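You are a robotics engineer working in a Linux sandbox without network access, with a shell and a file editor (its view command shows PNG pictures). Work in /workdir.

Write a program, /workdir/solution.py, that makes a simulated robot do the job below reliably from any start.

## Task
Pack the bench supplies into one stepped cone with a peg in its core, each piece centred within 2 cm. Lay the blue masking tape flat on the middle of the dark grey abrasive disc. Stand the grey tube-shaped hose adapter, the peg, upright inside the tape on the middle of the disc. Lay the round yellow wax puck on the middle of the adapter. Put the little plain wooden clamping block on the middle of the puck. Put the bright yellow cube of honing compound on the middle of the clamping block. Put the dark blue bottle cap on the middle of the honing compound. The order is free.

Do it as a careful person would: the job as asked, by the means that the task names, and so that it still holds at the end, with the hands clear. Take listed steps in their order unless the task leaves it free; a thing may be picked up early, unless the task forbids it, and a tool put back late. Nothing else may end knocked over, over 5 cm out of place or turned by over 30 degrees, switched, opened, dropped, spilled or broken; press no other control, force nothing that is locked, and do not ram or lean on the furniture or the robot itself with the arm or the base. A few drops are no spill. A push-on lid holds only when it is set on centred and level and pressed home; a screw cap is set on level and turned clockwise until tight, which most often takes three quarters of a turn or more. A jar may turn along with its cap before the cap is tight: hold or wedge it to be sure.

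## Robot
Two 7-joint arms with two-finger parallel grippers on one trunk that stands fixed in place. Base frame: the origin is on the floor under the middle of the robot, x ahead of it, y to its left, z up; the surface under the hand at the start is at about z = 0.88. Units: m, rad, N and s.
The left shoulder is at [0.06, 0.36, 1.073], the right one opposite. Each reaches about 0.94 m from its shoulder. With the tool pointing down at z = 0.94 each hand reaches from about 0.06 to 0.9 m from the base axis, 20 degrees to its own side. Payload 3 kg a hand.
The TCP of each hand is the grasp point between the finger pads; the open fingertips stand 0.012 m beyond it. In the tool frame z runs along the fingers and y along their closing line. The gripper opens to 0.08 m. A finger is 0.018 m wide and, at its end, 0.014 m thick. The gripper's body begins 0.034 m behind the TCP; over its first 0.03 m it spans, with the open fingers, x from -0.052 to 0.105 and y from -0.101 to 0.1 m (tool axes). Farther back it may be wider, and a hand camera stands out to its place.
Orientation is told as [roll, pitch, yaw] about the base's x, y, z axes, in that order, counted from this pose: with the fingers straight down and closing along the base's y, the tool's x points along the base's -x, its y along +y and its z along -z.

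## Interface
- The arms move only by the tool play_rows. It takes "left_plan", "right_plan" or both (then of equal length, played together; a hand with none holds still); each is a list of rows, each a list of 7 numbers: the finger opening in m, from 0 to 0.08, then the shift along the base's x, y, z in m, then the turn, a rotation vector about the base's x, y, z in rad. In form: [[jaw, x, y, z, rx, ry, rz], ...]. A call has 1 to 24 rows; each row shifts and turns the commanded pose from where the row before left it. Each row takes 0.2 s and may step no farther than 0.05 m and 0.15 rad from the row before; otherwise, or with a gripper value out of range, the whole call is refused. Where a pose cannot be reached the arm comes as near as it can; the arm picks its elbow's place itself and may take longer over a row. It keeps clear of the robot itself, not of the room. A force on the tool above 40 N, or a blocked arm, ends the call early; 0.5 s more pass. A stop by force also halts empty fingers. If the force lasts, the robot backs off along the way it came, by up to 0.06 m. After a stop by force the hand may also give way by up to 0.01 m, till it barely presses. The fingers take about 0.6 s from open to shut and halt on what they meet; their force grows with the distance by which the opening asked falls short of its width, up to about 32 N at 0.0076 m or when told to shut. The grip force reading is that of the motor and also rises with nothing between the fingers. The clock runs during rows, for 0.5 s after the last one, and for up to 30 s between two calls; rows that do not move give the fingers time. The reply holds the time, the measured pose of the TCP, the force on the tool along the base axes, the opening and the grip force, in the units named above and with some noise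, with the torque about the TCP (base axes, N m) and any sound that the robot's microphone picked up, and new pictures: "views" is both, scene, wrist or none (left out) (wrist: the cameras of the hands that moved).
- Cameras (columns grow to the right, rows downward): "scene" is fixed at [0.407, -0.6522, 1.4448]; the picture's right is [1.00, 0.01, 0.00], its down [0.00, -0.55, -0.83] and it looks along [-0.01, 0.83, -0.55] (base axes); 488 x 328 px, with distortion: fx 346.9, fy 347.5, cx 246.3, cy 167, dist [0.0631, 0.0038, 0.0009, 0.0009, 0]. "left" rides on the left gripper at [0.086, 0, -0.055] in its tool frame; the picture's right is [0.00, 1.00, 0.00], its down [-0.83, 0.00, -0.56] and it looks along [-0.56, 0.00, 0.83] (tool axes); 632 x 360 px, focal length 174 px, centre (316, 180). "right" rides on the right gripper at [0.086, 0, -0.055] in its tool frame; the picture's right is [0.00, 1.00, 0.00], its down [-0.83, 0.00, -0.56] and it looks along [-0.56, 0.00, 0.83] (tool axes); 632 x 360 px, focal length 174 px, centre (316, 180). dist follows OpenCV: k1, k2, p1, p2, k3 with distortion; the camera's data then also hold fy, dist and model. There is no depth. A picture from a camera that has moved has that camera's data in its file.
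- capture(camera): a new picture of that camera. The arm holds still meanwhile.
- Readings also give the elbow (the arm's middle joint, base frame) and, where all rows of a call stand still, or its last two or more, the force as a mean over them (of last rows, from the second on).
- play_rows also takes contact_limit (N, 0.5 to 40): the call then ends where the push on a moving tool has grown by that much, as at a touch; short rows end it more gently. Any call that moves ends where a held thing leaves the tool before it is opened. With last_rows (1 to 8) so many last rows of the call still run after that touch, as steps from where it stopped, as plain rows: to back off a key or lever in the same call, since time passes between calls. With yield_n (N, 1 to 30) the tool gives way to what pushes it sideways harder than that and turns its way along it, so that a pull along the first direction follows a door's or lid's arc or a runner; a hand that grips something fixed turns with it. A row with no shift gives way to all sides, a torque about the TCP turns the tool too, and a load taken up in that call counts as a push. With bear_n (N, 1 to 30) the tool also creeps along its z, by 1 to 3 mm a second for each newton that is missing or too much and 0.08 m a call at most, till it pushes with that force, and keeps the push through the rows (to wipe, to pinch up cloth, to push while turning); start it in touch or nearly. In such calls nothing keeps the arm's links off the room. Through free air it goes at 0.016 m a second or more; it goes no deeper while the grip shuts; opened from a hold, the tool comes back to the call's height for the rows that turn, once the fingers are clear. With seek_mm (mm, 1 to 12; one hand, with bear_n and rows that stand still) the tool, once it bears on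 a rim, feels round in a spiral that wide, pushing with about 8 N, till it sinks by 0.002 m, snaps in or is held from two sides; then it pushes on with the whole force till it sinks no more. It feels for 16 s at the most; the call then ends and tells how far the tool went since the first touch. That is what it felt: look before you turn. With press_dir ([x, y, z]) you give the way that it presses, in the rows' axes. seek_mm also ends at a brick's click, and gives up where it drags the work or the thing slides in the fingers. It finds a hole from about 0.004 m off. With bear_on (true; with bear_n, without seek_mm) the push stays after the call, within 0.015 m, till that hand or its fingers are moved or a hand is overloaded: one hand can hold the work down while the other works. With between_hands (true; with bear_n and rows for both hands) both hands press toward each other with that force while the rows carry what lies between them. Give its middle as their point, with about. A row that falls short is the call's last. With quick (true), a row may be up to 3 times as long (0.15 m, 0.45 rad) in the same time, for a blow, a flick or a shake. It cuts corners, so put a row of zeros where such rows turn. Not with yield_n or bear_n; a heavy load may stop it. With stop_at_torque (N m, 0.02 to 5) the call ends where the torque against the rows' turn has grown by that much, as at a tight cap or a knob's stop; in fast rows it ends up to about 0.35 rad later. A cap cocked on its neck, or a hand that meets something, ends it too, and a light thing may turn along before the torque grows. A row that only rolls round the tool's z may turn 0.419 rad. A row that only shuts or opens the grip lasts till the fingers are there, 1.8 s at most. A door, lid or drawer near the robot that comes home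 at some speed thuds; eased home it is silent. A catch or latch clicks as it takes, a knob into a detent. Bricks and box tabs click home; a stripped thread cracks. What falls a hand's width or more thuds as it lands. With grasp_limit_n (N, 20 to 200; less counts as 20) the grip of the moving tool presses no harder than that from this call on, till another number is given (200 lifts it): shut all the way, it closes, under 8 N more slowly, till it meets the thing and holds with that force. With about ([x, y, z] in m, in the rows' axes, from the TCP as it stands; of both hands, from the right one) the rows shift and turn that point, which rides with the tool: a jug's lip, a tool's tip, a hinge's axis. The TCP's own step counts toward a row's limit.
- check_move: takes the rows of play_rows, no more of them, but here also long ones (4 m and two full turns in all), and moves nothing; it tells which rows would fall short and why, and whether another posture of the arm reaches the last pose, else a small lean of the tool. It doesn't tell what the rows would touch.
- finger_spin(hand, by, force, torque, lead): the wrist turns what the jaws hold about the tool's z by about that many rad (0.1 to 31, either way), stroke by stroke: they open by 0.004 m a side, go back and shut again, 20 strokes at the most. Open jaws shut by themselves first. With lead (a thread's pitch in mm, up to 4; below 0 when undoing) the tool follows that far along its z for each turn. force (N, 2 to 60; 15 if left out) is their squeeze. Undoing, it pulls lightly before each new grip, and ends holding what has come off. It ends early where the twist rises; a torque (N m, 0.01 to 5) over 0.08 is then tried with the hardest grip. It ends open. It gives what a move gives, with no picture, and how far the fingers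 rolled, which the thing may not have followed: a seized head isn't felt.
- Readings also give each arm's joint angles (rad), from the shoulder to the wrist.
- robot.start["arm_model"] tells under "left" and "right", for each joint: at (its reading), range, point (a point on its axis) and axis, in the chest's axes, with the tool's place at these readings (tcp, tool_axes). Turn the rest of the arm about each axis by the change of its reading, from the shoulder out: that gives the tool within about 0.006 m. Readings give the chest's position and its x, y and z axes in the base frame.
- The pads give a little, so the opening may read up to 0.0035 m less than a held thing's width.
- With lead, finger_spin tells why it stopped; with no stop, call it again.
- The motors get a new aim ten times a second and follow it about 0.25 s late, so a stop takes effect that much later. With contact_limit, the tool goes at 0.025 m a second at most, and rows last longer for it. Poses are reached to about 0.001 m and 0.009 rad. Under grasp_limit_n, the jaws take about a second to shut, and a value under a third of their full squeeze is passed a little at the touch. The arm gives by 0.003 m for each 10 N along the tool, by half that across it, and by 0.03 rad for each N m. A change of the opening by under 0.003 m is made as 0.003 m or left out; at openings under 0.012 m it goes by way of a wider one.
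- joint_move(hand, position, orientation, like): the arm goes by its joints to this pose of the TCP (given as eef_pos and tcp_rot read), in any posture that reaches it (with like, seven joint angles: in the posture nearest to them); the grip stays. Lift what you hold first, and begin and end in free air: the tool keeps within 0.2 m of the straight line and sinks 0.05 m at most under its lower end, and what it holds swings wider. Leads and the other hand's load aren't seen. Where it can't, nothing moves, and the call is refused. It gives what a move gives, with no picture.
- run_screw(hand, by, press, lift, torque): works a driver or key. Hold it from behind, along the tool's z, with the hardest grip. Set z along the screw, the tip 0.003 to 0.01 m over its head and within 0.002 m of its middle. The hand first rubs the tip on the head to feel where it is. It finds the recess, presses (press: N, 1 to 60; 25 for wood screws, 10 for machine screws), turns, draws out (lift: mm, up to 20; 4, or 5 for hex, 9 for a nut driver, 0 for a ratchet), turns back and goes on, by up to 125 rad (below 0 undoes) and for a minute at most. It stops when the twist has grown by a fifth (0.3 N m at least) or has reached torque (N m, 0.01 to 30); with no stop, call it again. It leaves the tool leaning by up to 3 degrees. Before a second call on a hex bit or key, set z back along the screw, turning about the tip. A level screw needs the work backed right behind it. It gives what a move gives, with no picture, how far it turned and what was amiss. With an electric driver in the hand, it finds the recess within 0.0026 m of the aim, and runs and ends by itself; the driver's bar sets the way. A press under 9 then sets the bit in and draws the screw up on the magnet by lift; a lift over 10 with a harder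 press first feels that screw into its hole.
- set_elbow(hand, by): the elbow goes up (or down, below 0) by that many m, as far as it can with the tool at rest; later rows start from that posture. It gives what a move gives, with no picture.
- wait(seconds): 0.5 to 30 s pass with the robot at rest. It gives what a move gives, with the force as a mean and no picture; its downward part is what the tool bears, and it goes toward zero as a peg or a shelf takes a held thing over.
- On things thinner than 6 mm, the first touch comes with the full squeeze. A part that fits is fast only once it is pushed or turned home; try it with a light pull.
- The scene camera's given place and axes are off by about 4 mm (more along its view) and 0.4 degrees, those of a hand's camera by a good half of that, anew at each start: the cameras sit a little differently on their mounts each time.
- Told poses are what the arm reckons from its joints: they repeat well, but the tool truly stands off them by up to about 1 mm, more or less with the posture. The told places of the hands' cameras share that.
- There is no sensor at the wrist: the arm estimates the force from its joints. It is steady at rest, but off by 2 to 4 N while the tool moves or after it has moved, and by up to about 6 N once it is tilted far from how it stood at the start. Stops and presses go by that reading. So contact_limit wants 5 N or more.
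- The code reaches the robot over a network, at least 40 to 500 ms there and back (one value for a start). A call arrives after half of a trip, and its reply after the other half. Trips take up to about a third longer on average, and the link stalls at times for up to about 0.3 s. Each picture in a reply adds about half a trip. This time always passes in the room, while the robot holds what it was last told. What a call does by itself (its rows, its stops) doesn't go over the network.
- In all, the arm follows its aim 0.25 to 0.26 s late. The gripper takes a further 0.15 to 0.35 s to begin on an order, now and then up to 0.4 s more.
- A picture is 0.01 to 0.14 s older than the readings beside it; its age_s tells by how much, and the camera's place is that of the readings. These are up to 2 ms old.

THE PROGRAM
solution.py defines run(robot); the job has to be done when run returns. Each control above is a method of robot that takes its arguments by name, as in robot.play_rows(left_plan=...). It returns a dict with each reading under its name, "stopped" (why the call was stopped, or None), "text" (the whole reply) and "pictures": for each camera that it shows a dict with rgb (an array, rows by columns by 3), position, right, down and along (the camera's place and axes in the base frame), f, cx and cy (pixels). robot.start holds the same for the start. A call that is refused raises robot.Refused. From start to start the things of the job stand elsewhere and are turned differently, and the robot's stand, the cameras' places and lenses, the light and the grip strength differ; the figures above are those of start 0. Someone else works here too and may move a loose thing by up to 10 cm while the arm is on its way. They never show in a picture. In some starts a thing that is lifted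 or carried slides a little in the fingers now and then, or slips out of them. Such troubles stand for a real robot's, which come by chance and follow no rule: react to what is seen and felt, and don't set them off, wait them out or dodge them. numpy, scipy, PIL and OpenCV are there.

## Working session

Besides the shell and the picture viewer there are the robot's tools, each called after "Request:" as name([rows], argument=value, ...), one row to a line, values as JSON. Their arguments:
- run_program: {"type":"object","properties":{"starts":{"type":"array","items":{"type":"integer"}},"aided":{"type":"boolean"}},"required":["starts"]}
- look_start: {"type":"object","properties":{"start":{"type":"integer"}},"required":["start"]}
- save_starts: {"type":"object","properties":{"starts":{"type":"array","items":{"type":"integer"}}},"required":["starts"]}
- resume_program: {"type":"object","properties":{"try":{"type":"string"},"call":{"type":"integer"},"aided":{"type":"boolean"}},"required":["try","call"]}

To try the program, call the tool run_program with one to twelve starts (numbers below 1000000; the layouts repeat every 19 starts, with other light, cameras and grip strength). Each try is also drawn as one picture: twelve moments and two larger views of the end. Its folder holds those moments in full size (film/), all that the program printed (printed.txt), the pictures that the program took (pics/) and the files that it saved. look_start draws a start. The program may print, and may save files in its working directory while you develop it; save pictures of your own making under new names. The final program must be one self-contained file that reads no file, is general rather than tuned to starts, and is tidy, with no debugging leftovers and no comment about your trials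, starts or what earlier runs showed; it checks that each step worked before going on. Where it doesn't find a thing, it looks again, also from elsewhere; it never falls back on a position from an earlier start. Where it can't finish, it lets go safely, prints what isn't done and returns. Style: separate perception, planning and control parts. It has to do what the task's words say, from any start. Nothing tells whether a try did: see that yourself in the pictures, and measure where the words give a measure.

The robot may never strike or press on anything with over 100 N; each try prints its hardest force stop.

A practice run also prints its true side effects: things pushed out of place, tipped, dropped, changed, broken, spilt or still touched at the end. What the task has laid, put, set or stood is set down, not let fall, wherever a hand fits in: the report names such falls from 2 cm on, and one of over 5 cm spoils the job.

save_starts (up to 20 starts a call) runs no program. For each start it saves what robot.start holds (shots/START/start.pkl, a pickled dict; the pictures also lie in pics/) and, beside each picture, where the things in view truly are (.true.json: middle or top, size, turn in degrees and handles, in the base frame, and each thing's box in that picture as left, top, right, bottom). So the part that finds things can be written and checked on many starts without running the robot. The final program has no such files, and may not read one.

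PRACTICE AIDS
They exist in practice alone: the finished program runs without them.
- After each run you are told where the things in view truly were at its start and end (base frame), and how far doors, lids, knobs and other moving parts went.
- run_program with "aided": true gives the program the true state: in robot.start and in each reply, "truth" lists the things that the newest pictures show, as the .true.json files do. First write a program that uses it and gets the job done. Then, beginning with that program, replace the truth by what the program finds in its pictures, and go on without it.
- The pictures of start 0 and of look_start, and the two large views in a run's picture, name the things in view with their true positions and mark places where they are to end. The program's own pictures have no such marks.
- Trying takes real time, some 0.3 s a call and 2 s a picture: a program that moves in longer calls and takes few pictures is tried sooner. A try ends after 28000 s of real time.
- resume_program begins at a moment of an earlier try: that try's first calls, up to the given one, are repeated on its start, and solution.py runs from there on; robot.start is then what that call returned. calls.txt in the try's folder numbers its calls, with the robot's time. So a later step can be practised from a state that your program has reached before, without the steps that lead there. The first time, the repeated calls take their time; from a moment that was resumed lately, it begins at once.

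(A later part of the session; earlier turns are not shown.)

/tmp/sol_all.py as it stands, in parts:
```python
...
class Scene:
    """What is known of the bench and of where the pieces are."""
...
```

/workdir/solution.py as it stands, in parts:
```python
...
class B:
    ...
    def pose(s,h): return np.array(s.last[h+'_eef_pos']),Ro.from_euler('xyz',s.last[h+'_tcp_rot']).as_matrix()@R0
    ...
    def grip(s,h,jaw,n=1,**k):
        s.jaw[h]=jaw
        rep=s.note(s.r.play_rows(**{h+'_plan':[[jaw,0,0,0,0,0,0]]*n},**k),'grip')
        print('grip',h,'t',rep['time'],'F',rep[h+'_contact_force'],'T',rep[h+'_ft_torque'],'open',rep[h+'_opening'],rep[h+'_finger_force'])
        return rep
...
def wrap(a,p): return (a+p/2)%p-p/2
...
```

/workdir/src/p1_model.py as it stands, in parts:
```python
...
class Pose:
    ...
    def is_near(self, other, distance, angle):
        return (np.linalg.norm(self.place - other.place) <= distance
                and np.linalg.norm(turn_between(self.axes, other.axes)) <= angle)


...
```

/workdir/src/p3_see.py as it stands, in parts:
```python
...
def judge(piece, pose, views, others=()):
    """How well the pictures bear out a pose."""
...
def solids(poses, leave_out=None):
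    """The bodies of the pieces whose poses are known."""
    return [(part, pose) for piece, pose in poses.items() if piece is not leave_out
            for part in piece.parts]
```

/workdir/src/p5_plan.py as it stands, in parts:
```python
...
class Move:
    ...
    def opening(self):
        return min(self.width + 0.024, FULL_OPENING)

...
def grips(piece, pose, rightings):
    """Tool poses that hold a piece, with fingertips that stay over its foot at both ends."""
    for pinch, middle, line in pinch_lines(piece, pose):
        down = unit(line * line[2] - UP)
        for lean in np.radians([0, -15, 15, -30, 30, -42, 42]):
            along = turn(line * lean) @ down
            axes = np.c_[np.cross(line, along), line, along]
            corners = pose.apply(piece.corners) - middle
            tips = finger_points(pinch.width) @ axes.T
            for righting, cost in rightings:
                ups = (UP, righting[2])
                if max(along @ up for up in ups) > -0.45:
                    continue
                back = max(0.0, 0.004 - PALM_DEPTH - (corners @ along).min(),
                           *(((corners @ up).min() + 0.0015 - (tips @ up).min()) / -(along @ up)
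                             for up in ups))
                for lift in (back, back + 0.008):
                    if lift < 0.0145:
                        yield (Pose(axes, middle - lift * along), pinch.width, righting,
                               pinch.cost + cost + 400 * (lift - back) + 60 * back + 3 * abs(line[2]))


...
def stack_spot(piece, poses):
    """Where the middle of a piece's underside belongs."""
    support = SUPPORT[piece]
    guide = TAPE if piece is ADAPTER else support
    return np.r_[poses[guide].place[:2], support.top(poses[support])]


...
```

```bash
    def search(self, piece):
        """Looks for a piece over the whole bench; tells whether a search was left."""
        if self.searches >= self.SEARCHES:
            return False
        print(f"Searching for the {piece.name}.")
        self.scene.update(self.survey())
        self.searches += piece not in self.scene.poses
        return True

    def give_up_step(self, place, reason):
        """Ends a step after a new look at the place where it went wrong."""
        self.review(place)
        raise Setback(reason)

    # Moving the empty hand

    def other(self, arm):
        return next(other for other in self.arms.values() if other is not arm)

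    def rest(self, arm):
        if not arm.aim.is_near(rest_pose(arm.hand), 0.02, 0.2):
            self.travel(arm, rest_pose(arm.hand))

    def travel(self, arm, end):
        """Brings the empty hand to a pose, or as near above it as the things there allow."""
        path = plan_travel(arm.hand, arm.aim, end, arm.jaw, Surroundings(self.scene))
        if not (path and arm.follow(path)):
            raise Setback(f"the {arm.hand} hand did not reach its place")

    def withdraw(self, arm, move):
        """Opens the fingers and draws them back, then up."""
        arm.set_jaw(move.opening)
        clear = move.drawn_back(arm.aim)
        arm.follow([clear, clear.shifted(UP * 0.03)], stride=0.012)

    # Moving a piece

    def first_workable(self, moves, surroundings):
        """The first of the moves that has a path which the arm can follow."""
        refused = []
        for move in moves:
            arm, grip = self.arms[move.hand], move.tool_at(self.scene.poses[move.piece])
            if any(hand == move.hand and grip.is_near(failed, 0.006, 0.2)
                   for hand, failed in self.failed_grips + 2 * refused[1::2]):
                continue
            ready, end = move.drawn_back(grip), move.tool_at(move.goal)
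            there = plan_travel(move.hand, arm.aim, ready, move.opening, Surroundings(self.scene))
            carry = there and plan_carry(move, grip, end, surroundings)
            if carry:
                self.rest(self.other(arm))
                keys = there[::4] + [there[-1], ready, grip] + carry[::4] + [carry[-1], end]
                if arm.can_follow(keys + [move.drawn_back(end)]):
                    return move
            refused.append((move.hand, grip))
            if len(refused) >= 40:
                break
        return None

    def transfer(self, move, onto_stack):
        arm, piece = self.arms[move.hand], move.piece
        print(f"Taking the {piece.name} {'to the stack' if onto_stack else 'aside'}.")
        load = self.take(arm, move)
        try:
            self.deliver(arm, move, load, onto_stack)
        except Setback as setback:
            place = arm.tool.place
            if arm.is_holding:
                self.abandon(arm, move, load)
            else:
                self.withdraw(arm, move)
            self.give_up_step(place, str(setback))
        self.scene.drop_missing([arm.look()], PIECES)
        if piece not in self.scene.poses:
            self.give_up_step(move.goal.place, f"the {piece.name} is not where it was set down")
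        if onto_stack:
            self.tries[piece] += 1
            if sits_right(piece, self.scene.poses, self.FINE if self.tries[piece] < 3 else self.FAIR):
                self.laid.add(piece)

    def take(self, arm, move):
        """Comes down on a piece, looking at it on the way, and grips it."""
        piece, poses = move.piece, self.scene.poses
        planned = poses[piece]
        self.travel(arm, move.drawn_back(move.tool_at(planned)).shifted(UP * 0.07))
        arm.set_jaw(move.opening)
        for approaching in (True, False):
            self.scene.drop_missing([arm.look()], [piece])
            if piece not in poses or not poses[piece].is_near(planned, 0.008, 0.15):
                arm.follow([arm.aim.shifted(UP * 0.07)])
                self.give_up_step(planned.place, f"the {piece.name} is not where it was")
            grip = move.tool_at(poses[piece])
            ready = move.drawn_back(grip)
            if approaching:
                over = ready.shifted(UP * (arm.aim.place[2] - ready.place[2]))
                reached = arm.follow([over, ready], stride=0.02)
            else:
                reached = arm.follow([ready, grip], stride=0.005, contact_limit=8)
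                reached = reached or arm.tool.is_near(grip, 0.002, 0.03)
            if not reached:
                break
        if reached:
            arm.set_jaw(0.0)
        if not reached or abs(arm.opening - move.width) > 0.006:
            self.failed_grips.append((arm.hand, grip))
            self.withdraw(arm, move)
            self.give_up_step(planned.place, f"the fingers did not get round the {piece.name}")
        view = arm.look()
        self.scene.confirm(piece, [view])
        self.laid.discard(piece)
        load = Load(piece, poses.pop(piece), view)
        move.in_tool = load.in_tool
        return load

    def deliver(self, arm, move, load, onto_stack):
        """Carries the load to its goal, sets it down and lets go."""
        for _ in range(3):
            self.carry(arm, move, load, onto_stack)
            if self.lower(arm, move, load):
                resting = arm.tool @ load.in_tool
                self.scene.poses[move.piece] = move.piece.resting(
                    move.goal.axes, resting.place, move.piece.foot(move.goal))
                self.withdraw(arm, move)
                return
        raise Setback(f"the {move.piece.name} did not touch down where it should")

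    def abandon(self, arm, move, load):
        """Sets the load down on the nearest free spot that it can be carried to."""
        surroundings = Surroundings(self.scene)
        stack = self.scene.poses[DISC].place if DISC in self.scene.poses else move.goal.place
        for spot in surroundings.free_spots(move.piece, arm.tool.place, stack):
            move.goal = move.piece.resting(move.goal.axes, spot, BENCH_Z)
            end = move.tool_at(move.goal)
            if strain(arm.hand, end) + surroundings.tightness(arm.hand, end, move.opening) < math.inf:
                try:
                    return self.deliver(arm, move, load, onto_stack=False)
                except Setback:
                    if not arm.is_holding:
                        return self.withdraw(arm, move)
        arm.follow([arm.aim.shifted(-UP * 0.25)], stride=0.005, contact_limit=6)
        return self.withdraw(arm, move)

    def watch(self, arm, move, load):
        """Checks that the load is still held, and how; gives the picture and whether it slid."""
        if not arm.is_holding:
            raise Setback(f"the {move.piece.name} slipped out of the fingers")
        view = arm.look()
        slid = load.watch(view)
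        move.in_tool = load.in_tool
        if slid:
            print(f"The {move.piece.name} has slid in the fingers.")
        return view, slid

    def carry(self, arm, move, load, onto_stack):
        """Brings the load over its goal, leg by leg."""
        piece, poses = move.piece, self.scene.poses
        for _ in range(12):
            path = plan_carry(move, arm.aim, move.tool_at(move.goal), Surroundings(self.scene))
            if not path:
                raise Setback(f"there is no way on with the {piece.name}")
            leg = first_leg(path)
            arrived = arm.follow(leg, stride=0.03) and leg is path
            view, _ = self.watch(arm, move, load)
            if arrived and onto_stack:
                below = PIECES[:PIECES.index(piece)]
                self.scene.drop_missing([view], below, solids({piece: arm.tool @ load.in_tool}))
                if self.undone()[0] is not piece:
                    raise Setback("the stack is not as it was left")
                spot = stack_spot(piece, poses)
                move.goal = piece.resting(move.goal.axes, spot, spot[2])
            if arrived and apart(arm.tool.place, move.tool_at(move.goal).place) < 0.008:
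                return
        raise Setback(f"the {piece.name} did not get to its goal")

    def lower(self, arm, move, load):
        """Lowers the load till it touches; tells whether it then stands on its goal."""
        end = move.tool_at(move.goal)
        over = end.shifted(UP * (arm.aim.place[2] - end.place[2]))
        arm.follow([over, end.shifted(UP * 0.005)], stride=0.005, contact_limit=6)
        for _ in range(2):
            if arm.is_holding:
                touched = not arm.follow([end.shifted(-UP * 0.007)], stride=0.001, contact_limit=5)
                if arm.is_holding and touched and abs(arm.tool.place[2] - end.place[2]) < 0.003:
                    return True
        self.watch(arm, move, load)
        resting = arm.tool @ load.in_tool
        return (touched and apart(resting.place, move.goal.place) < 0.008
                and abs(move.piece.foot(resting) - move.piece.foot(move.goal)) < 0.005)


def run(robot):
    job = Job(robot)
    try:
        job.build()
    except Setback as setback:
        print(f"Setback: {setback}.")
    finally:
        job.finish()
E
python3 - <<'E'
p='/workdir/src/p4_search.py'; s=open(p).read()
s=s.replace('''    def confirm(self, piece, views):
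        """Refines a piece's pose. Tells whether it is there; None if that cannot be seen."""
        pose, others = self.poses[piece], solids(self.poses, piece)
''','''    def confirm(self, piece, views, held=()):
        """Refines a piece's pose. Tells whether it is there; None if that cannot be seen."""
        pose, others = self.poses[piece], solids(self.poses, piece) + list(held)
''').replace("def drop_missing(self, views, pieces):","def drop_missing(self, views, pieces, held=()):").replace("self.confirm(piece, views) is False","self.confirm(piece, views, held) is False")
open(p,'w').write(s)
p='/workdir/src/p5_plan.py'; s=open(p).read()
s=s.replace('''def sweep(hand''','''def leading_on(moves, stack, surroundings):
    """Those moves to a free spot after which the piece can be taken to the stack."""
    verdicts = []
    for move in moves:
        known = [works for goal, works in verdicts if goal.is_near(move.goal, 0.01, 0.1)]
        if not known and len(verdicts) < 30:
            level = float(surroundings.heights[Chart.cells(stack)])
            onward = plan_moves(move.piece, move.goal, [np.r_[stack[:2], level]], surroundings)
            known = [bool(onward)]
            verdicts.append((move.goal, known[0]))
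        if known and known[0]:
            yield move


def sweep(hand''')
open(p,'w').write(s)
E
sed -i 's/piece.hull.corners/piece.corners/g' dev/lib.py
cat > /tmp/t9.py <<'E'
import sys; sys.path.insert(0,'dev')
from lib import *
np.set_printoptions(precision=3,suppress=True,linewidth=200)
for d in RUNS:
    mounts,V=views_of(d); S=[v for v in V if v.tag=='survey']
    t0=time.time(); sc=Scene(); sc.chart(S,list(mounts.values())); print(d,'chart %.1fs'%(time.time()-t0),len(sc.poses))
    for p in PIECES[1:]:
        t0=time.time(); su=Surroundings(sc,p); ms=plan_moves(p,sc.poses[p],[stack_spot(p,sc.poses)],su); t1=time.time()
        if not ms: print('  NO MOVE',p.name); break
        m=ms[0]; g=m.tool_at(sc.poses[p]); e=m.tool_at(m.goal); c=plan_carry(m,g,e,su)
        print(f"  {SHORT[p]:9s}{m.hand:6s}n{len(ms)} cost {m.cost:.1f} lean {math.degrees(angle_between(g.axes[:,2],-UP)):.0f} tw {twist(m.hand,g):.1f} {twist(m.hand,e):.1f} z {g.place[2]-.88:.4f} t {t1-t0:.1f} {time.time()-t1:.1f}",c and ' '.join('%d'%((p.foot(t@m.in_tool)-.88)*100) for t in c), in_the_way(p,sc.poses))
        sc.poses[p]=m.goal
E
python3 /tmp/t9.py
```

```text
runs/003_start0 chart 10.6s 7
  tape     left  n151 cost 3.7 lean 0 tw -0.3 0.1 z 0.0135 t 0.6 0.2 2 2 2 2 2 2 2 2 2 2 2 2 None
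  adapter  left  n160 cost 1.5 lean 0 tw -0.1 0.1 z 0.0680 t 0.7 0.2 1 1 1 1 1 1 1 1 1 1 1 1 5 5 5 5 5 5 5 None
  puck     left  n153 cost 3.6 lean 0 tw 0.2 -0.1 z 0.0135 t 0.5 0.2 4 4 4 4 7 7 11 11 11 11 11 11 None
  block    right n160 cost 4.7 lean 0 tw 1.5 0.0 z 0.0135 t 0.2 0.2 3 3 3 3 3 3 4 4 4 9 9 10 14 14 14 14 14 14 None
  compound right n160 cost 4.6 lean 15 tw 0.9 -1.4 z 0.0154 t 0.2 0.2 11 11 11 10 10 11 13 13 16 16 16 16 16 16 16 16 16 16 16 16 16 None
  cap      right n157 cost 4.4 lean 0 tw -0.8 -1.4 z 0.0135 t 0.3 0.2 1 1 1 1 1 1 1 1 9 11 14 19 19 19 19 19 None
runs/003_start1 chart 9.3s 7
  tape     right n156 cost 3.7 lean 0 tw -0.1 0.1 z 0.0135 t 0.4 0.1 2 2 2 2 2 2 2 2 2 None
  adapter  left  n160 cost 2.1 lean 0 tw -0.1 0.0 z 0.0680 t 0.7 0.3 1 1 1 1 1 1 1 1 1 1 1 1 1 1 1 1 1 1 1 1 1 1 1 5 5 5 5 5 5 5 None
  puck     left  n160 cost 3.7 lean 0 tw -0.1 0.1 z 0.0135 t 0.4 0.1 1 1 1 1 1 7 7 7 11 11 11 11 11 11 None
  block    right n160 cost 5.8 lean 0 tw -0.2 -0.1 z 0.0135 t 0.1 0.1 6 6 6 6 9 9 9 10 14 14 14 14 14 14 None
  compound right n160 cost 3.6 lean 0 tw -0.5 -0.4 z 0.0135 t 0.1 0.1 1 1 1 1 1 1 9 11 11 11 13 16 16 16 16 16 None
  cap      right n160 cost 4.1 lean 0 tw 0.1 -0.4 z 0.0135 t 0.2 0.2 1 1 1 1 1 1 1 1 1 1 9 14 14 19 19 19 19 19 None
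runs/003_start2 chart 9.5s 7
  tape     right n160 cost 3.8 lean 0 tw -0.2 0.0 z 0.0135 t 0.4 0.1 2 2 2 2 2 2 2 2 2 2 2 2 None
  adapter  left  n160 cost 1.7 lean 0 tw -0.1 0.2 z 0.0680 t 0.4 0.1 1 1 1 1 1 1 1 1 1 1 1 1 5 5 5 5 5 5 5 None
  puck     left  n154 cost 4.4 lean 0 tw 0.1 -0.3 z 0.0135 t 0.3 0.2 1 1 1 1 1 1 1 1 1 1 1 7 7 7 11 11 11 11 11 11 None
  block    right n160 cost 5.2 lean 0 tw 0.7 0.2 z 0.0135 t 0.1 0.1 1 1 1 1 1 1 1 1 1 1 1 1 1 1 1 1 1 9 14 14 14 14 14 14 None
  compound right n160 cost 3.3 lean 0 tw -0.2 0.1 z 0.0135 t 0.1 0.1 1 1 1 1 1 9 11 11 14 16 16 16 16 16 None
  cap      right n160 cost 5.0 lean 0 tw 0.1 -0.1 z 0.0135 t 0.2 0.2 1 1 1 1 1 1 1 1 1 1 1 1 14 14 14 14 19 19 19 19 19 None
runs/004_start3 chart 10.4s 7
  tape     right n151 cost 3.9 lean 0 tw -0.2 0.1 z 0.0135 t 0.5 0.2 1 1 1 1 1 2 2 2 2 2 2 2 2 2 None
  adapter  left  n160 cost 3.9 lean 15 tw 0.0 0.0 z 0.0680 t 0.5 0.3 2 2 1 1 1 1 1 1 1 1 1 1 1 1 1 1 1 1 1 1 1 2 5 5 5 5 5 5 None
  puck     right n160 cost 6.6 lean 15 tw 1.0 0.1 z 0.0154 t 0.3 0.2 1 1 1 1 1 1 1 1 1 1 1 1 4 8 11 11 11 11 11 11 None
  block    left  n158 cost 4.4 lean 0 tw -1.0 -0.4 z 0.0135 t 0.2 0.2 1 1 1 1 9 9 14 14 14 14 14 14 None
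  compound left  n160 cost 3.9 lean 0 tw -0.4 1.4 z 0.0135 t 0.2 0.2 1 1 1 1 1 11 11 11 11 11 13 16 16 16 16 16 16 16 None
  cap      right n160 cost 4.1 lean 0 tw 0.1 0.0 z 0.0135 t 0.3 0.2 1 1 1 1 1 1 1 1 1 1 1 14 14 16 19 19 19 19 None
runs/004_start4 chart 9.8s 7
  tape     right n153 cost 3.8 lean 0 tw -0.0 0.1 z 0.0135 t 0.4 0.1 2 2 2 2 2 2 2 2 2 2 2 None
  adapter  left  n158 cost 2.1 lean 0 tw -0.1 -0.0 z 0.0680 t 0.4 0.2 1 1 1 1 1 1 1 1 1 1 1 1 1 1 1 1 5 5 5 5 5 5 5 None
  puck     left  n158 cost 3.3 lean 0 tw 0.1 0.3 z 0.0135 t 0.3 0.1 1 1 1 1 1 1 7 7 11 11 11 11 11 11 None
  block    right n155 cost 7.9 lean 0 tw 0.7 0.2 z 0.0135 t 0.1 0.1 3 3 3 3 3 9 9 14 14 14 14 14 14 None
  compound left  n160 cost 10.9 lean 15 tw 1.1 0.1 z 0.0231 t 0.1 0.2 1 1 1 1 1 1 1 1 1 1 1 9 11 11 11 13 15 16 16 16 16 None
  cap      right n160 cost 3.9 lean 0 tw -0.6 -0.1 z 0.0135 t 0.2 0.2 1 1 1 1 1 1 14 14 14 15 19 19 19 19 19 None
runs/004_start5 chart 9.2s 7
  tape     right n160 cost 3.6 lean 0 tw -0.2 0.2 z 0.0135 t 0.4 0.1 1 1 1 1 2 2 2 2 2 2 2 2 2 None
  adapter  left  n160 cost 1.8 lean 0 tw -0.2 0.0 z 0.0680 t 0.5 0.2 1 1 1 1 1 1 1 1 1 1 1 1 1 1 1 2 5 5 5 5 5 5 None
  puck     right n157 cost 5.5 lean 0 tw 0.7 -0.0 z 0.0135 t 0.3 0.1 7 7 7 7 7 11 11 11 11 11 11 11 None
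  block    right n160 cost 4.2 lean 0 tw -0.5 -0.3 z 0.0135 t 0.1 0.1 1 1 1 1 9 9 9 10 14 14 14 14 14 14 None
  compound right n154 cost 4.7 lean 0 tw -0.5 1.3 z 0.0135 t 0.1 0.1 1 1 1 1 1 1 1 1 1 9 11 11 14 16 16 16 16 16 None
  cap      right n160 cost 3.8 lean 0 tw 0.2 -0.2 z 0.0135 t 0.2 0.1 1 1 1 1 9 14 14 14 15 19 19 19 19 19 None
runs/004_start6 chart 8.7s 7
  tape     right n153 cost 3.9 lean 0 tw -0.1 0.1 z 0.0135 t 0.5 0.2 2 2 2 2 2 2 2 2 2 2 2 None
  adapter  left  n160 cost 2.4 lean 0 tw -0.0 0.3 z 0.0680 t 0.6 0.2 1 1 1 1 1 1 1 1 1 1 1 1 1 1 1 1 1 1 1 1 1 1 2 5 5 5 5 5 5 None
  puck     left  n160 cost 3.9 lean 0 tw 0.2 -0.2 z 0.0135 t 0.5 0.2 1 1 1 1 1 1 1 7 7 11 11 11 11 11 11 None
  block    right n160 cost 6.0 lean 0 tw -1.0 0.1 z 0.0135 t 0.2 0.2 3 3 3 3 3 3 5 5 5 5 6 7 7 9 9 14 14 14 14 14 14 None
  compound left  n140 cost 8.6 lean 0 tw -1.6 1.4 z 0.0135 t 0.2 0.3 6 6 6 6 6 6 2 1 1 1 1 1 1 1 1 1 1 1 1 11 11 11 11 13 16 16 16 16 16 16 None
  cap      left  n160 cost 3.9 lean 0 tw 0.8 0.0 z 0.0135 t 0.4 0.2 3 3 3 3 3 3 3 3 3 9 14 14 16 19 19 19 19 None
runs/004_start7 chart 10.1s 7
  tape     left  n157 cost 4.2 lean 0 tw 0.0 0.1 z 0.0135 t 0.3 0.1 1 1 1 1 1 2 2 2 2 2 2 2 2 2 None
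  adapter  left  n160 cost 1.8 lean 0 tw 0.1 0.0 z 0.0680 t 0.4 0.2 1 1 1 1 1 1 1 1 1 1 1 1 1 1 1 1 1 1 5 5 5 5 5 5 5 None
  puck     left  n155 cost 3.7 lean 0 tw 0.1 -0.3 z 0.0135 t 0.3 0.1 1 1 1 1 7 7 8 11 11 11 11 11 11 None
  block    right n160 cost 4.0 lean 0 tw 0.6 0.3 z 0.0135 t 0.1 0.1 1 1 1 1 1 1 9 14 14 14 14 14 14 None
  compound left  n160 cost 8.0 lean 15 tw -0.2 -0.0 z 0.0154 t 0.1 0.2 1 1 1 1 1 1 1 1 1 1 10 14 16 16 16 16 16 None
  cap      right n154 cost 4.0 lean 0 tw -0.6 -0.1 z 0.0135 t 0.3 0.2 1 1 1 1 1 1 1 1 1 1 1 11 14 14 16 19 19 19 19 None
runs/004_start8 chart 8.5s 7
  tape     left  n155 cost 4.2 lean 0 tw -0.0 0.2 z 0.0135 t 0.3 0.2 1 1 1 1 1 1 1 1 1 2 2 2 2 2 2 2 2 2 2 None
  adapter  left  n158 cost 2.0 lean 0 tw -0.1 -0.0 z 0.0680 t 0.4 0.2 1 1 1 1 1 1 1 1 1 1 1 1 1 1 1 1 1 1 1 1 5 5 5 5 5 5 5 None
  puck     right n154 cost 4.0 lean 0 tw 0.8 -0.0 z 0.0135 t 0.3 0.2 11 11 11 11 11 11 11 11 11 11 None
  block    left  n159 cost 4.4 lean 0 tw -0.9 -0.2 z 0.0135 t 0.2 0.2 1 1 1 1 1 1 9 9 9 14 14 14 14 14 14 None
  compound right n153 cost 4.1 lean 0 tw -1.4 -0.4 z 0.0135 t 0.2 0.2 1 1 1 1 1 1 1 1 11 11 14 16 16 16 16 16 None
  cap      right n156 cost 4.2 lean 0 tw 0.4 -0.3 z 0.0135 t 0.3 0.2 1 1 1 1 1 1 1 1 1 11 14 14 14 19 19 19 19 19 None
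runs/004_start9 chart 8.5s 7
  tape     right n151 cost 3.5 lean 0 tw -0.2 0.1 z 0.0135 t 0.4 0.1 2 2 2 2 2 2 2 2 2 2 None
  adapter  left  n157 cost 2.0 lean 0 tw -0.1 0.2 z 0.0680 t 0.4 0.2 1 1 1 1 1 1 1 1 1 1 1 1 1 1 1 1 1 5 5 5 5 5 5 5 None
  puck     right n160 cost 4.0 lean 0 tw 0.0 -0.4 z 0.0135 t 0.3 0.2 1 1 1 1 7 7 7 11 11 11 11 11 11 11 None
  block    right n160 cost 12.6 lean 15 tw 1.1 0.1 z 0.0231 t 0.1 0.1 4 4 4 4 4 4 7 14 14 14 14 14 14 None
  compound right n159 cost 5.7 lean 0 tw 1.0 0.2 z 0.0135 t 0.1 0.1 1 1 1 1 1 1 1 1 1 1 1 1 11 13 16 16 16 16 16 None
  cap      right n158 cost 3.7 lean 0 tw -0.2 0.2 z 0.0135 t 0.2 0.1 1 1 1 1 1 1 1 1 1 1 1 14 14 16 19 19 19 19 None
runs/004_start10 chart 8.2s 7
  tape     right n160 cost 3.8 lean 0 tw -0.1 0.2 z 0.0135 t 0.3 0.1 1 1 1 1 1 2 2 2 2 2 2 2 2 2 None
  adapter  left  n160 cost 2.2 lean 0 tw -0.2 -0.0 z 0.0680 t 0.4 0.2 1 1 1 1 1 1 1 1 1 1 1 1 1 1 1 1 1 1 1 1 1 5 5 5 5 5 5 5 None
  puck     left  n154 cost 3.6 lean 0 tw 0.0 -0.3 z 0.0135 t 0.3 0.1 7 7 7 7 7 11 11 11 11 11 11 None
  block    right n160 cost 4.4 lean 0 tw 0.8 0.4 z 0.0135 t 0.2 0.2 1 1 1 1 9 9 9 11 13 14 14 14 14 14 None
  compound right n130 cost 12.5 lean 0 tw 3.3 0.4 z 0.0215 t 0.1 0.1 3 3 3 3 3 3 3 3 3 3 3 3 3 11 11 16 16 16 16 16 None
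  cap      right n160 cost 3.8 lean 0 tw 0.8 0.3 z 0.0135 t 0.2 0.1 1 1 1 1 1 1 1 11 14 16 19 19 19 19 None
```

```bash
cd /workdir; python3 - <<'E'
p='/workdir/src/p6_control.py'; s=open(p).read()
s=s.replace('''            if any(hand == move.hand and grip.is_near(failed, 0.006, 0.2)
                   for hand, failed in self.failed_grips + 2 * refused[1::2]):
                continue
''','''            if times_met(move.hand, grip, self.failed_grips) or times_met(move.hand, grip, refused) > 1:
                continue
''')
open(p,'w').write(s)
p='/workdir/src/p5_plan.py'; s=open(p).read()
s=s.replace("self.width + 0.024","self.width + 0.018").replace("400 * (lift - back)","550 * (lift - back)")
s=s.replace('''def sweep(hand''','''def times_met(hand, grip, earlier):
    """How many of some earlier hands' grips are much the same as this one."""
    return sum(hand == other and grip.is_near(tool, 0.006, 0.2) for other, tool in earlier)


def sweep(hand''')
open(p,'w').write(s)
E
cat > dev/wrap.py <<'E'


# ---- development wrapper ----
import pickle as _pickle, traceback as _tb, sys as _sys
_run = run
class _Rec:
    def __init__(s, robot):
        s.r = robot; s.start = robot.start; s.Refused = robot.Refused; s.log = [('start', {}, robot.start, '')]; s.truth = {}
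    def __getattr__(s, name):
        def call(**k):
            f = _sys._getframe(1); st = []
            while f and f.f_code.co_name not in ('run', 'build'):
                if f.f_code.co_name not in ('<genexpr>', '_play'): st.append(f.f_code.co_name)
                f = f.f_back
            where = '<'.join(st[:3])
            rep = getattr(s.r, name)(**k); s.log.append((name, k, rep, where))
            if name == 'play_rows':
                h = 'left' if 'left_plan' in k else 'right'
                print(f"   #{len(s.log)-1} t{rep['time']} {where} {h[0]} n{len(k[h+'_plan'])}", rep[h+'_eef_pos'], rep[h+'_tcp_rot'], 'F', rep[h+'_contact_force'], 'o', rep[h+'_opening'], (rep['stopped'] or '')[:70], [x for x in rep if 'reach' in x] or '')
            elif name == 'check_move': print(f"   #{len(s.log)-1} check", rep['text'][:300].replace('\n', ' | '))
            for t in rep.get('truth') or []:
                n = t['name']
                if n in ("abrasive disc","masking tape","hose adapter","beeswax puck","clamping block","honing compound","lid"):
                    if n not in s.truth or np.linalg.norm(np.subtract(t['centre'], s.truth[n]['centre'])) > .0015: print('      truth', n, t['centre'], t['yaw'], t['tilt'], t['foot_top_z'])
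                    s.truth[n] = t
            return rep
        return call
_confirm = Scene.confirm
def _c(self, piece, views, held=()):
    r = _confirm(self, piece, views, held)
    if r is not None:
        print('      confirm', piece.name, r, self.poses[piece].place.round(4), 'q%.2f' % judge(piece, self.poses[piece], views[:5], solids(self.poses, piece) + list(held)).quality)
    return r
Scene.confirm = _c
_ff = find_fallen
def find_fallen(piece, *a):
    r = _ff(piece, *a)
    print('      find_fallen', piece.name, 'q%.2f' % r.quality, r.pose and (r.pose.place.round(4), r.pose.axes[2].round(2)))
    return r
def run(robot):
    rec = _Rec(robot)
    try: _run(rec)
    except Exception: _tb.print_exc(file=_sys.stdout)
    finally:
        _pickle.dump(rec.log, open('log.pkl', 'wb')); print('\n' * 3000)
E
cat > dev/make.sh <<'E'
#!/bin/bash
cd /workdir; cat src/p[0-9]*.py > solution.py; [ "$1" = dev ] && cat dev/wrap.py >> solution.py; python3 -m py_compile solution.py && wc -l solution.py; rm -rf __pycache__
E
chmod +x dev/make.sh; dev/make.sh dev; python3 -m pyflakes solution.py 2>&1 | head
```

```text
1633 solution.py
python3.13: No module named pyflakes
```

Request:
run_program(starts=[0], aided=true)

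```text
start 0: the program ran to its end; ended at 284 s after 171 calls; force stops 0; side effects: none; picture: runs/005_start0/film.png
truly, at the start (base frame, m): masking tape middle [0.469, 0.234, 0.892], turned 14.0 degrees; abrasive disc middle [0.45, 0.047, 0.884], turned -90.0 degrees; hose adapter middle [0.462, 0.4, 0.925], turned -14.0 degrees; beeswax puck middle [0.392, -0.128, 0.891], turned -52.0 degrees; clamping block middle [0.712, -0.071, 0.893], turned 19.0 degrees; honing compound middle [0.52, -0.067, 0.893], turned -3.0 degrees; lid middle [0.53, -0.233, 0.888], turned -90.0 degrees; worn carbide insert middle [0.629, 0.22, 0.954], turned -108.0 degrees; walnut panel middle [0.659, -0.193, 0.889], turned -90.0 degrees; carbide insert middle [0.612, -0.02, 0.885], turned -81.0 degrees; carbide insert middle [0.636, -0.02, 0.885], turned -63.0 degrees; helical cutterhead middle [0.629, 0.23, 0.923], turned -90.0 degrees; insert tray middle [0.624, 0.0, 0.888], turned -90.0 degrees; carbide insert middle [0.612, 0.02, 0.885], turned -90.0 degrees; carbide insert middle [0.636, 0.02, 0.885], turned -72.0 degrees; star wrench middle [0.74, 0.01, 0.889], turned -90.0 degrees
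truly, at the end (base frame, m): masking tape middle [0.448, 0.048, 0.901], turned 14.0 degrees; abrasive disc middle [0.45, 0.047, 0.884], turned -90.0 degrees; hose adapter middle [0.449, 0.048, 0.934], turned -44.0 degrees; beeswax puck middle [0.448, 0.051, 0.99], turned -52.0 degrees; clamping block middle [0.446, 0.05, 1.014], turned -34.0 degrees; honing compound middle [0.445, 0.05, 1.04], turned -33.0 degrees; lid middle [0.445, 0.049, 1.061], turned -60.0 degrees; beech blank middle [0.424, -0.433, 0.9], turned -85.0 degrees; wax tin lid middle [0.554, -0.453, 0.916], turned -90.0 degrees; wax tin middle [0.554, -0.453, 0.899], turned -90.0 degrees; wooden mallet middle [0.544, -0.613, 0.91], turned 2.0 degrees
```

```bash
cd /workdir; grep -v "^$" runs/005_start0/printed.txt | grep -v "travel<look_from" | cut -c1-190 | sed -n '8,75p'; grep -E "^(Taking|Setback|The|Not|Look|Search)" runs/005_start0/printed.txt
```

```text
      truth lid [0.53, -0.233, 0.888] -90.0 0 [0.88, 0.896]
   #18 t32.5 follow<travel<rest l n15 [0.2988, 0.6204, 1.2195] [0.002, -0.004, -0.002] F [-0.2, 0.4, 0.5] o 0.08  
      confirm abrasive disc True [0.4492 0.0464 0.8843] q1.00
      confirm masking tape True [0.4688 0.2333 0.8925] q0.99
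      confirm hose adapter True [0.4615 0.3994 0.925 ] q0.81
      confirm wax puck True [ 0.3914 -0.1284  0.891 ] q0.89
      confirm clamping block True [ 0.7114 -0.0712  0.893 ] q0.88
      confirm honing compound True [ 0.5192 -0.0676  0.893 ] q0.95
      confirm bottle cap True [ 0.5296 -0.2327  0.888 ] q0.31
   #35 t71.8 follow<travel<rest r n15 [0.2994, -0.6194, 1.221] [0.002, -0.003, -0.002] F [-2.1, -0.9, 0.5] o 0.08  
   #36 check every row is in reach
Taking the masking tape to the stack.
   #37 t75.4 follow<travel<take l n14 [0.4444, 0.1928, 1.0709] [0.005, 0.005, -0.504] F [0.7, 2.1, 0.6] o 0.08  
   #38 t76.9 set_jaw<take<transfer l n1 [0.4445, 0.1924, 1.0707] [0.004, 0.003, -0.504] F [0.1, 1.4, 0.3] o 0.0359  
      confirm masking tape True [0.4684 0.2335 0.8925] q1.00
   #40 t79.4 follow<take<transfer l n8 [0.4437, 0.193, 0.9348] [0.004, 0.003, -0.504] F [-0.4, 1.4, 0.3] o 0.0359  
      truth masking tape [0.501, 0.28, 0.892] 13.0 0 [0.88, 0.905]
      confirm masking tape False [0.4684 0.2335 0.8925] q0.00
   #42 t80.8 follow<take<transfer l n2 [0.444, 0.1936, 1.0045] [0.004, 0.003, -0.502] F [0.8, 2.3, 0.5] o 0.0359  
      confirm abrasive disc True [0.4495 0.0472 0.8843] q0.94
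      confirm hose adapter True [0.4612 0.3993 0.925 ] q0.92
      confirm honing compound True [ 0.519  -0.0696  0.893 ] q0.91
      find_fallen masking tape q1.00 (array([0.5001, 0.2793, 0.8925]), array([0., 0., 1.]))
Setback: the masking tape is not where it was.
   #51 check every row is in reach
Taking the masking tape to the stack.
   #52 t103.7 follow<travel<take l n24 [0.4877, 0.2353, 1.0222] [0.005, 0.0, -0.262] F [0.9, 1.8, -0.5] o 0.0359  
   #53 t104.6 set_jaw<take<transfer l n1 [0.4876, 0.2353, 1.0223] [0.005, 0.0, -0.262] F [0.8, 1.8, -0.4] o 0.0359  
      confirm masking tape True [0.5    0.2793 0.8925] q1.00
   #55 t106.8 follow<take<transfer l n6 [0.488, 0.2348, 0.9339] [0.005, 0.002, -0.262] F [0.1, 0.8, 1.0] o 0.0359  
      confirm masking tape True [0.4999 0.2791 0.8925] q1.00
   #57 t109.7 follow<take<transfer l n10 [0.487, 0.235, 0.8926] [0.005, 0.0, -0.262] F [-0.3, 0.8, 0.7] o 0.0359  
   #58 t111.0 set_jaw<take<transfer l n1 [0.4872, 0.2349, 0.8926] [0.005, 0.0, -0.262] F [0.0, 0.9, 0.6] o 0.0186  
      truth masking tape [0.499, 0.28, 0.893] 14.0 0 [0.88, 0.905]
      confirm masking tape True [0.4988 0.2792 0.8925] q1.00
   #60 t112.8 follow<carry<deliver l n4 [0.4748, 0.1774, 0.9039] [0.003, 0.0, -0.262] F [0.3, 1.6, -0.9] o 0.0186  
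      truth masking tape [0.487, 0.222, 0.904] 14.0 0 [0.891, 0.917]
   #62 t115.8 follow<carry<deliver l n10 [0.4369, 0.0043, 0.9197] [0.003, 0.002, -0.264] F [1.7, 0.9, -2.1] o 0.0186  
      truth masking tape [0.449, 0.049, 0.92] 14.0 0 [0.907, 0.932]
      confirm abrasive disc True [0.4483 0.0465 0.8843] q1.00
   #64 t117.8 follow<lower<deliver l n5 [0.4359, 0.0035, 0.9048] [0.003, 0.0, -0.262] F [0.9, 3.3, -0.3] o 0.0186  
      truth masking tape [0.448, 0.049, 0.905] 14.0 0 [0.892, 0.917]
   #65 t119.8 follow<lower<deliver l n12 [0.4358, 0.0033, 0.9017] [0.005, 0.0, -0.262] F [0.7, 3.3, 0.9] o 0.0186 stopped in row 7 (left hand): the force on the tool changed by as much 
      truth masking tape [0.448, 0.048, 0.901] 14.0 0 [0.889, 0.914]
   #66 t121.0 set_jaw<withdraw<deliver l n1 [0.4358, 0.0033, 0.9017] [0.005, 0.0, -0.262] F [0.3, 3.4, 0.8] o 0.0357  
   #67 t123.0 follow<withdraw<deliver l n7 [0.4352, 0.0038, 0.9737] [0.005, 0.0, -0.262] F [0.4, 0.6, -0.3] o 0.0357  
      confirm abrasive disc True [0.4485 0.0462 0.8843] q1.00
      confirm masking tape True [0.4475 0.0478 0.9011] q1.00
      confirm wax puck True [ 0.392  -0.1286  0.891 ] q1.00
      confirm bottle cap True [ 0.5307 -0.2332  0.888 ] q0.69
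   #69 check every row is in reach
Taking the hose adapter to the stack.
   #70 t127.6 follow<travel<take l n13 [0.4608, 0.3999, 1.07] [0.0, -0.005, -0.037] F [0.4, 2.2, -1.3] o 0.0357  
   #71 t129.0 set_jaw<take<transfer l n1 [0.461, 0.3996, 1.0698] [0.002, -0.005, -0.037] F [0.5, 2.6, -1.2] o 0.0798  
      confirm hose adapter True [0.4613 0.3994 0.925 ] q0.98
   #73 t130.9 follow<take<transfer l n5 [0.4607, 0.3998, 1.0001] [0.002, -0.005, -0.037] F [1.3, 2.2, -1.5] o 0.0798  
      confirm hose adapter True [0.4609 0.3994 0.925 ] q1.00
   #75 t134.2 follow<take<transfer l n12 [0.4608, 0.3996, 0.9479] [0.002, -0.005, -0.037] F [1.3, 3.0, 0.2] o 0.0798  
   #76 t136.0 set_jaw<take<transfer l n1 [0.4608, 0.3996, 0.9479] [0.002, -0.005, -0.037] F [1.3, 3.0, 0.2] o 0.0665  
      confirm hose adapter True [0.4605 0.3993 0.925 ] q1.00
   #78 t139.4 follow<carry<deliver l n12 [0.453, 0.185, 0.9598] [0.004, -0.002, -0.356] F [0.4, 2.7, -1.7] o 0.0665  
      truth hose adapter [0.454, 0.185, 0.937] -32.0 0 [0.892, 0.982]
   #80 t142.4 follow<carry<deliver l n9 [0.4475, 0.0483, 1.0018] [0.001, -0.006, -0.562] F [0.7, 1.0, -0.6] o 0.0665  
      truth hose adapter [0.449, 0.048, 0.979] -44.0 0 [0.934, 1.024]
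      confirm abrasive disc True [0.4485 0.047  0.8843] q0.99
      confirm masking tape True [0.4473 0.0481 0.9011] q0.99
   #82 t145.4 follow<lower<deliver l n10 [0.4478, 0.0487, 0.9619] [0.001, -0.006, -0.562] F [0.4, 1.4, -1.2] o 0.0665  
      truth hose adapter [0.449, 0.048, 0.939] -44.0 0 [0.894, 0.984]
Taking the masking tape to the stack.
Setback: the masking tape is not where it was.
Taking the masking tape to the stack.
Taking the hose adapter to the stack.
Taking the wax puck to the stack.
Taking the clamping block to the stack.
Taking the honing compound to the stack.
Taking the bottle cap to the stack.
The stack is complete.
```

View /workdir/runs/005_start0/film.png

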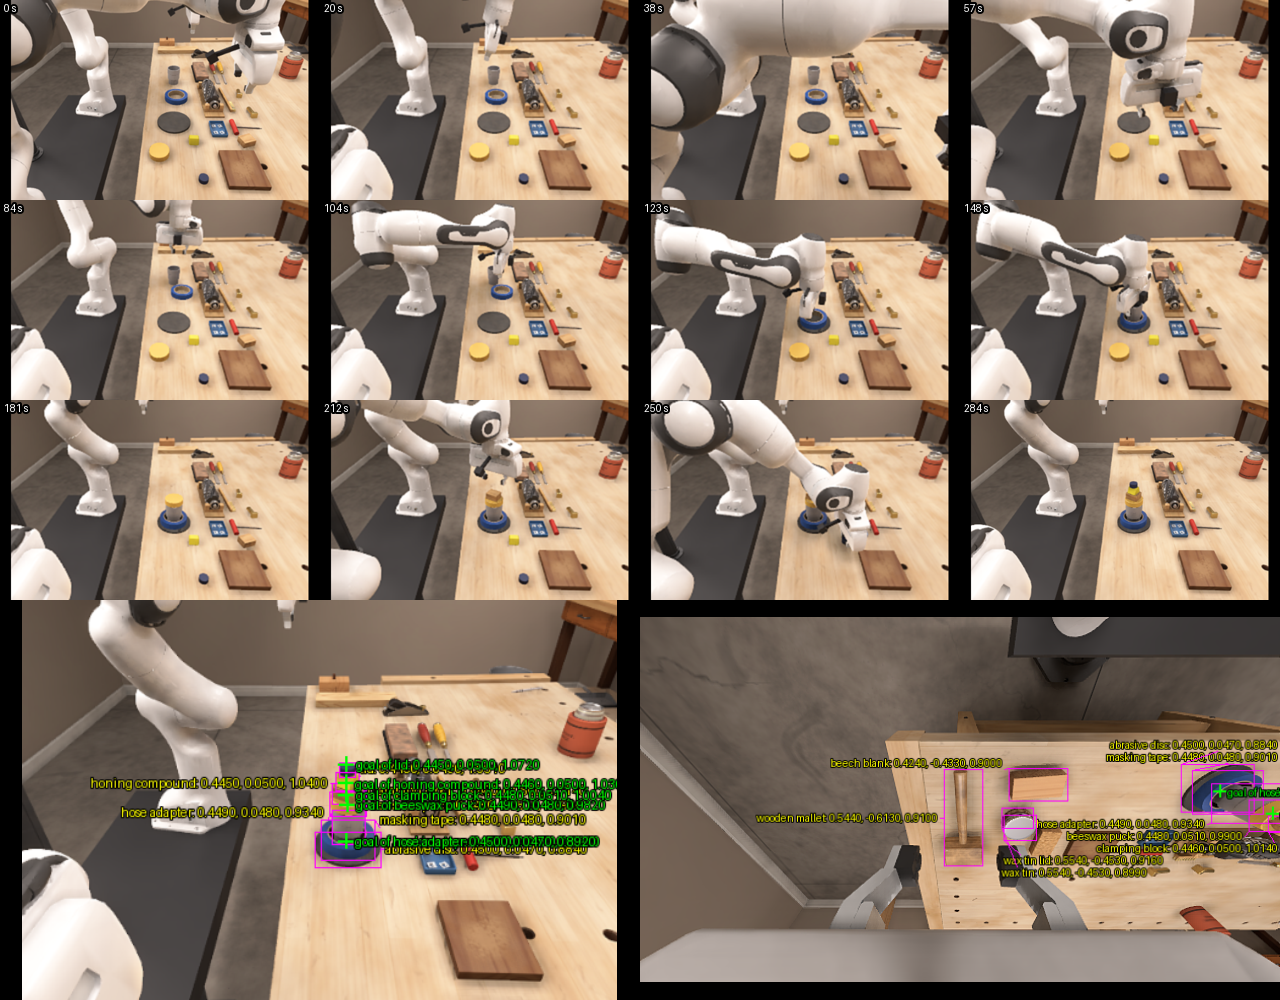

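```bash
cd /workdir; python3 - <<'E'
p='/workdir/src/p5_plan.py'; s=open(p).read()
s=s.replace('''    """Where the middle of a piece's underside belongs."""
    support = SUPPORT[piece]
    guide = TAPE if piece is ADAPTER else support
    return np.r_[poses[guide].place[:2], support.top(poses[support])]
''','''    """Where a piece's underside belongs: on the last piece's middle, drawn toward the disc's."""
    support, last = SUPPORT[piece], poses[PIECES[PIECES.index(piece) - 1]].place[:2]
    pull = np.clip((poses[DISC].place[:2] - last) / 2, -0.0015, 0.0015)
    return np.r_[last + pull, support.top(poses[support])]
''')
open(p,'w').write(s)
E
dev/make.sh dev
cat > dev/rep.py <<'E'
import sys,glob,pickle,numpy as np,re
N=["abrasive disc","masking tape","hose adapter","beeswax puck","clamping block","honing compound","lid"]
for d in sorted(glob.glob(f'/workdir/runs/{sys.argv[1]}_start*'),key=lambda s:int(s.split('start')[-1])):
    L=[l.strip() for l in open(d+'/printed.txt') if l.strip() and not l.startswith('   ')]
    t=' '.join(L)
    t=re.sub(r'Taking the (\w+ )?(\w+) to the stack\.',r'>\2',t); t=re.sub(r'Taking the (\w+ )?(\w+) aside\.',r'<\2',t).replace('Setback: ','!')
    print(d.split('/')[-1],t)
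E
```

```text
1633 solution.py
```

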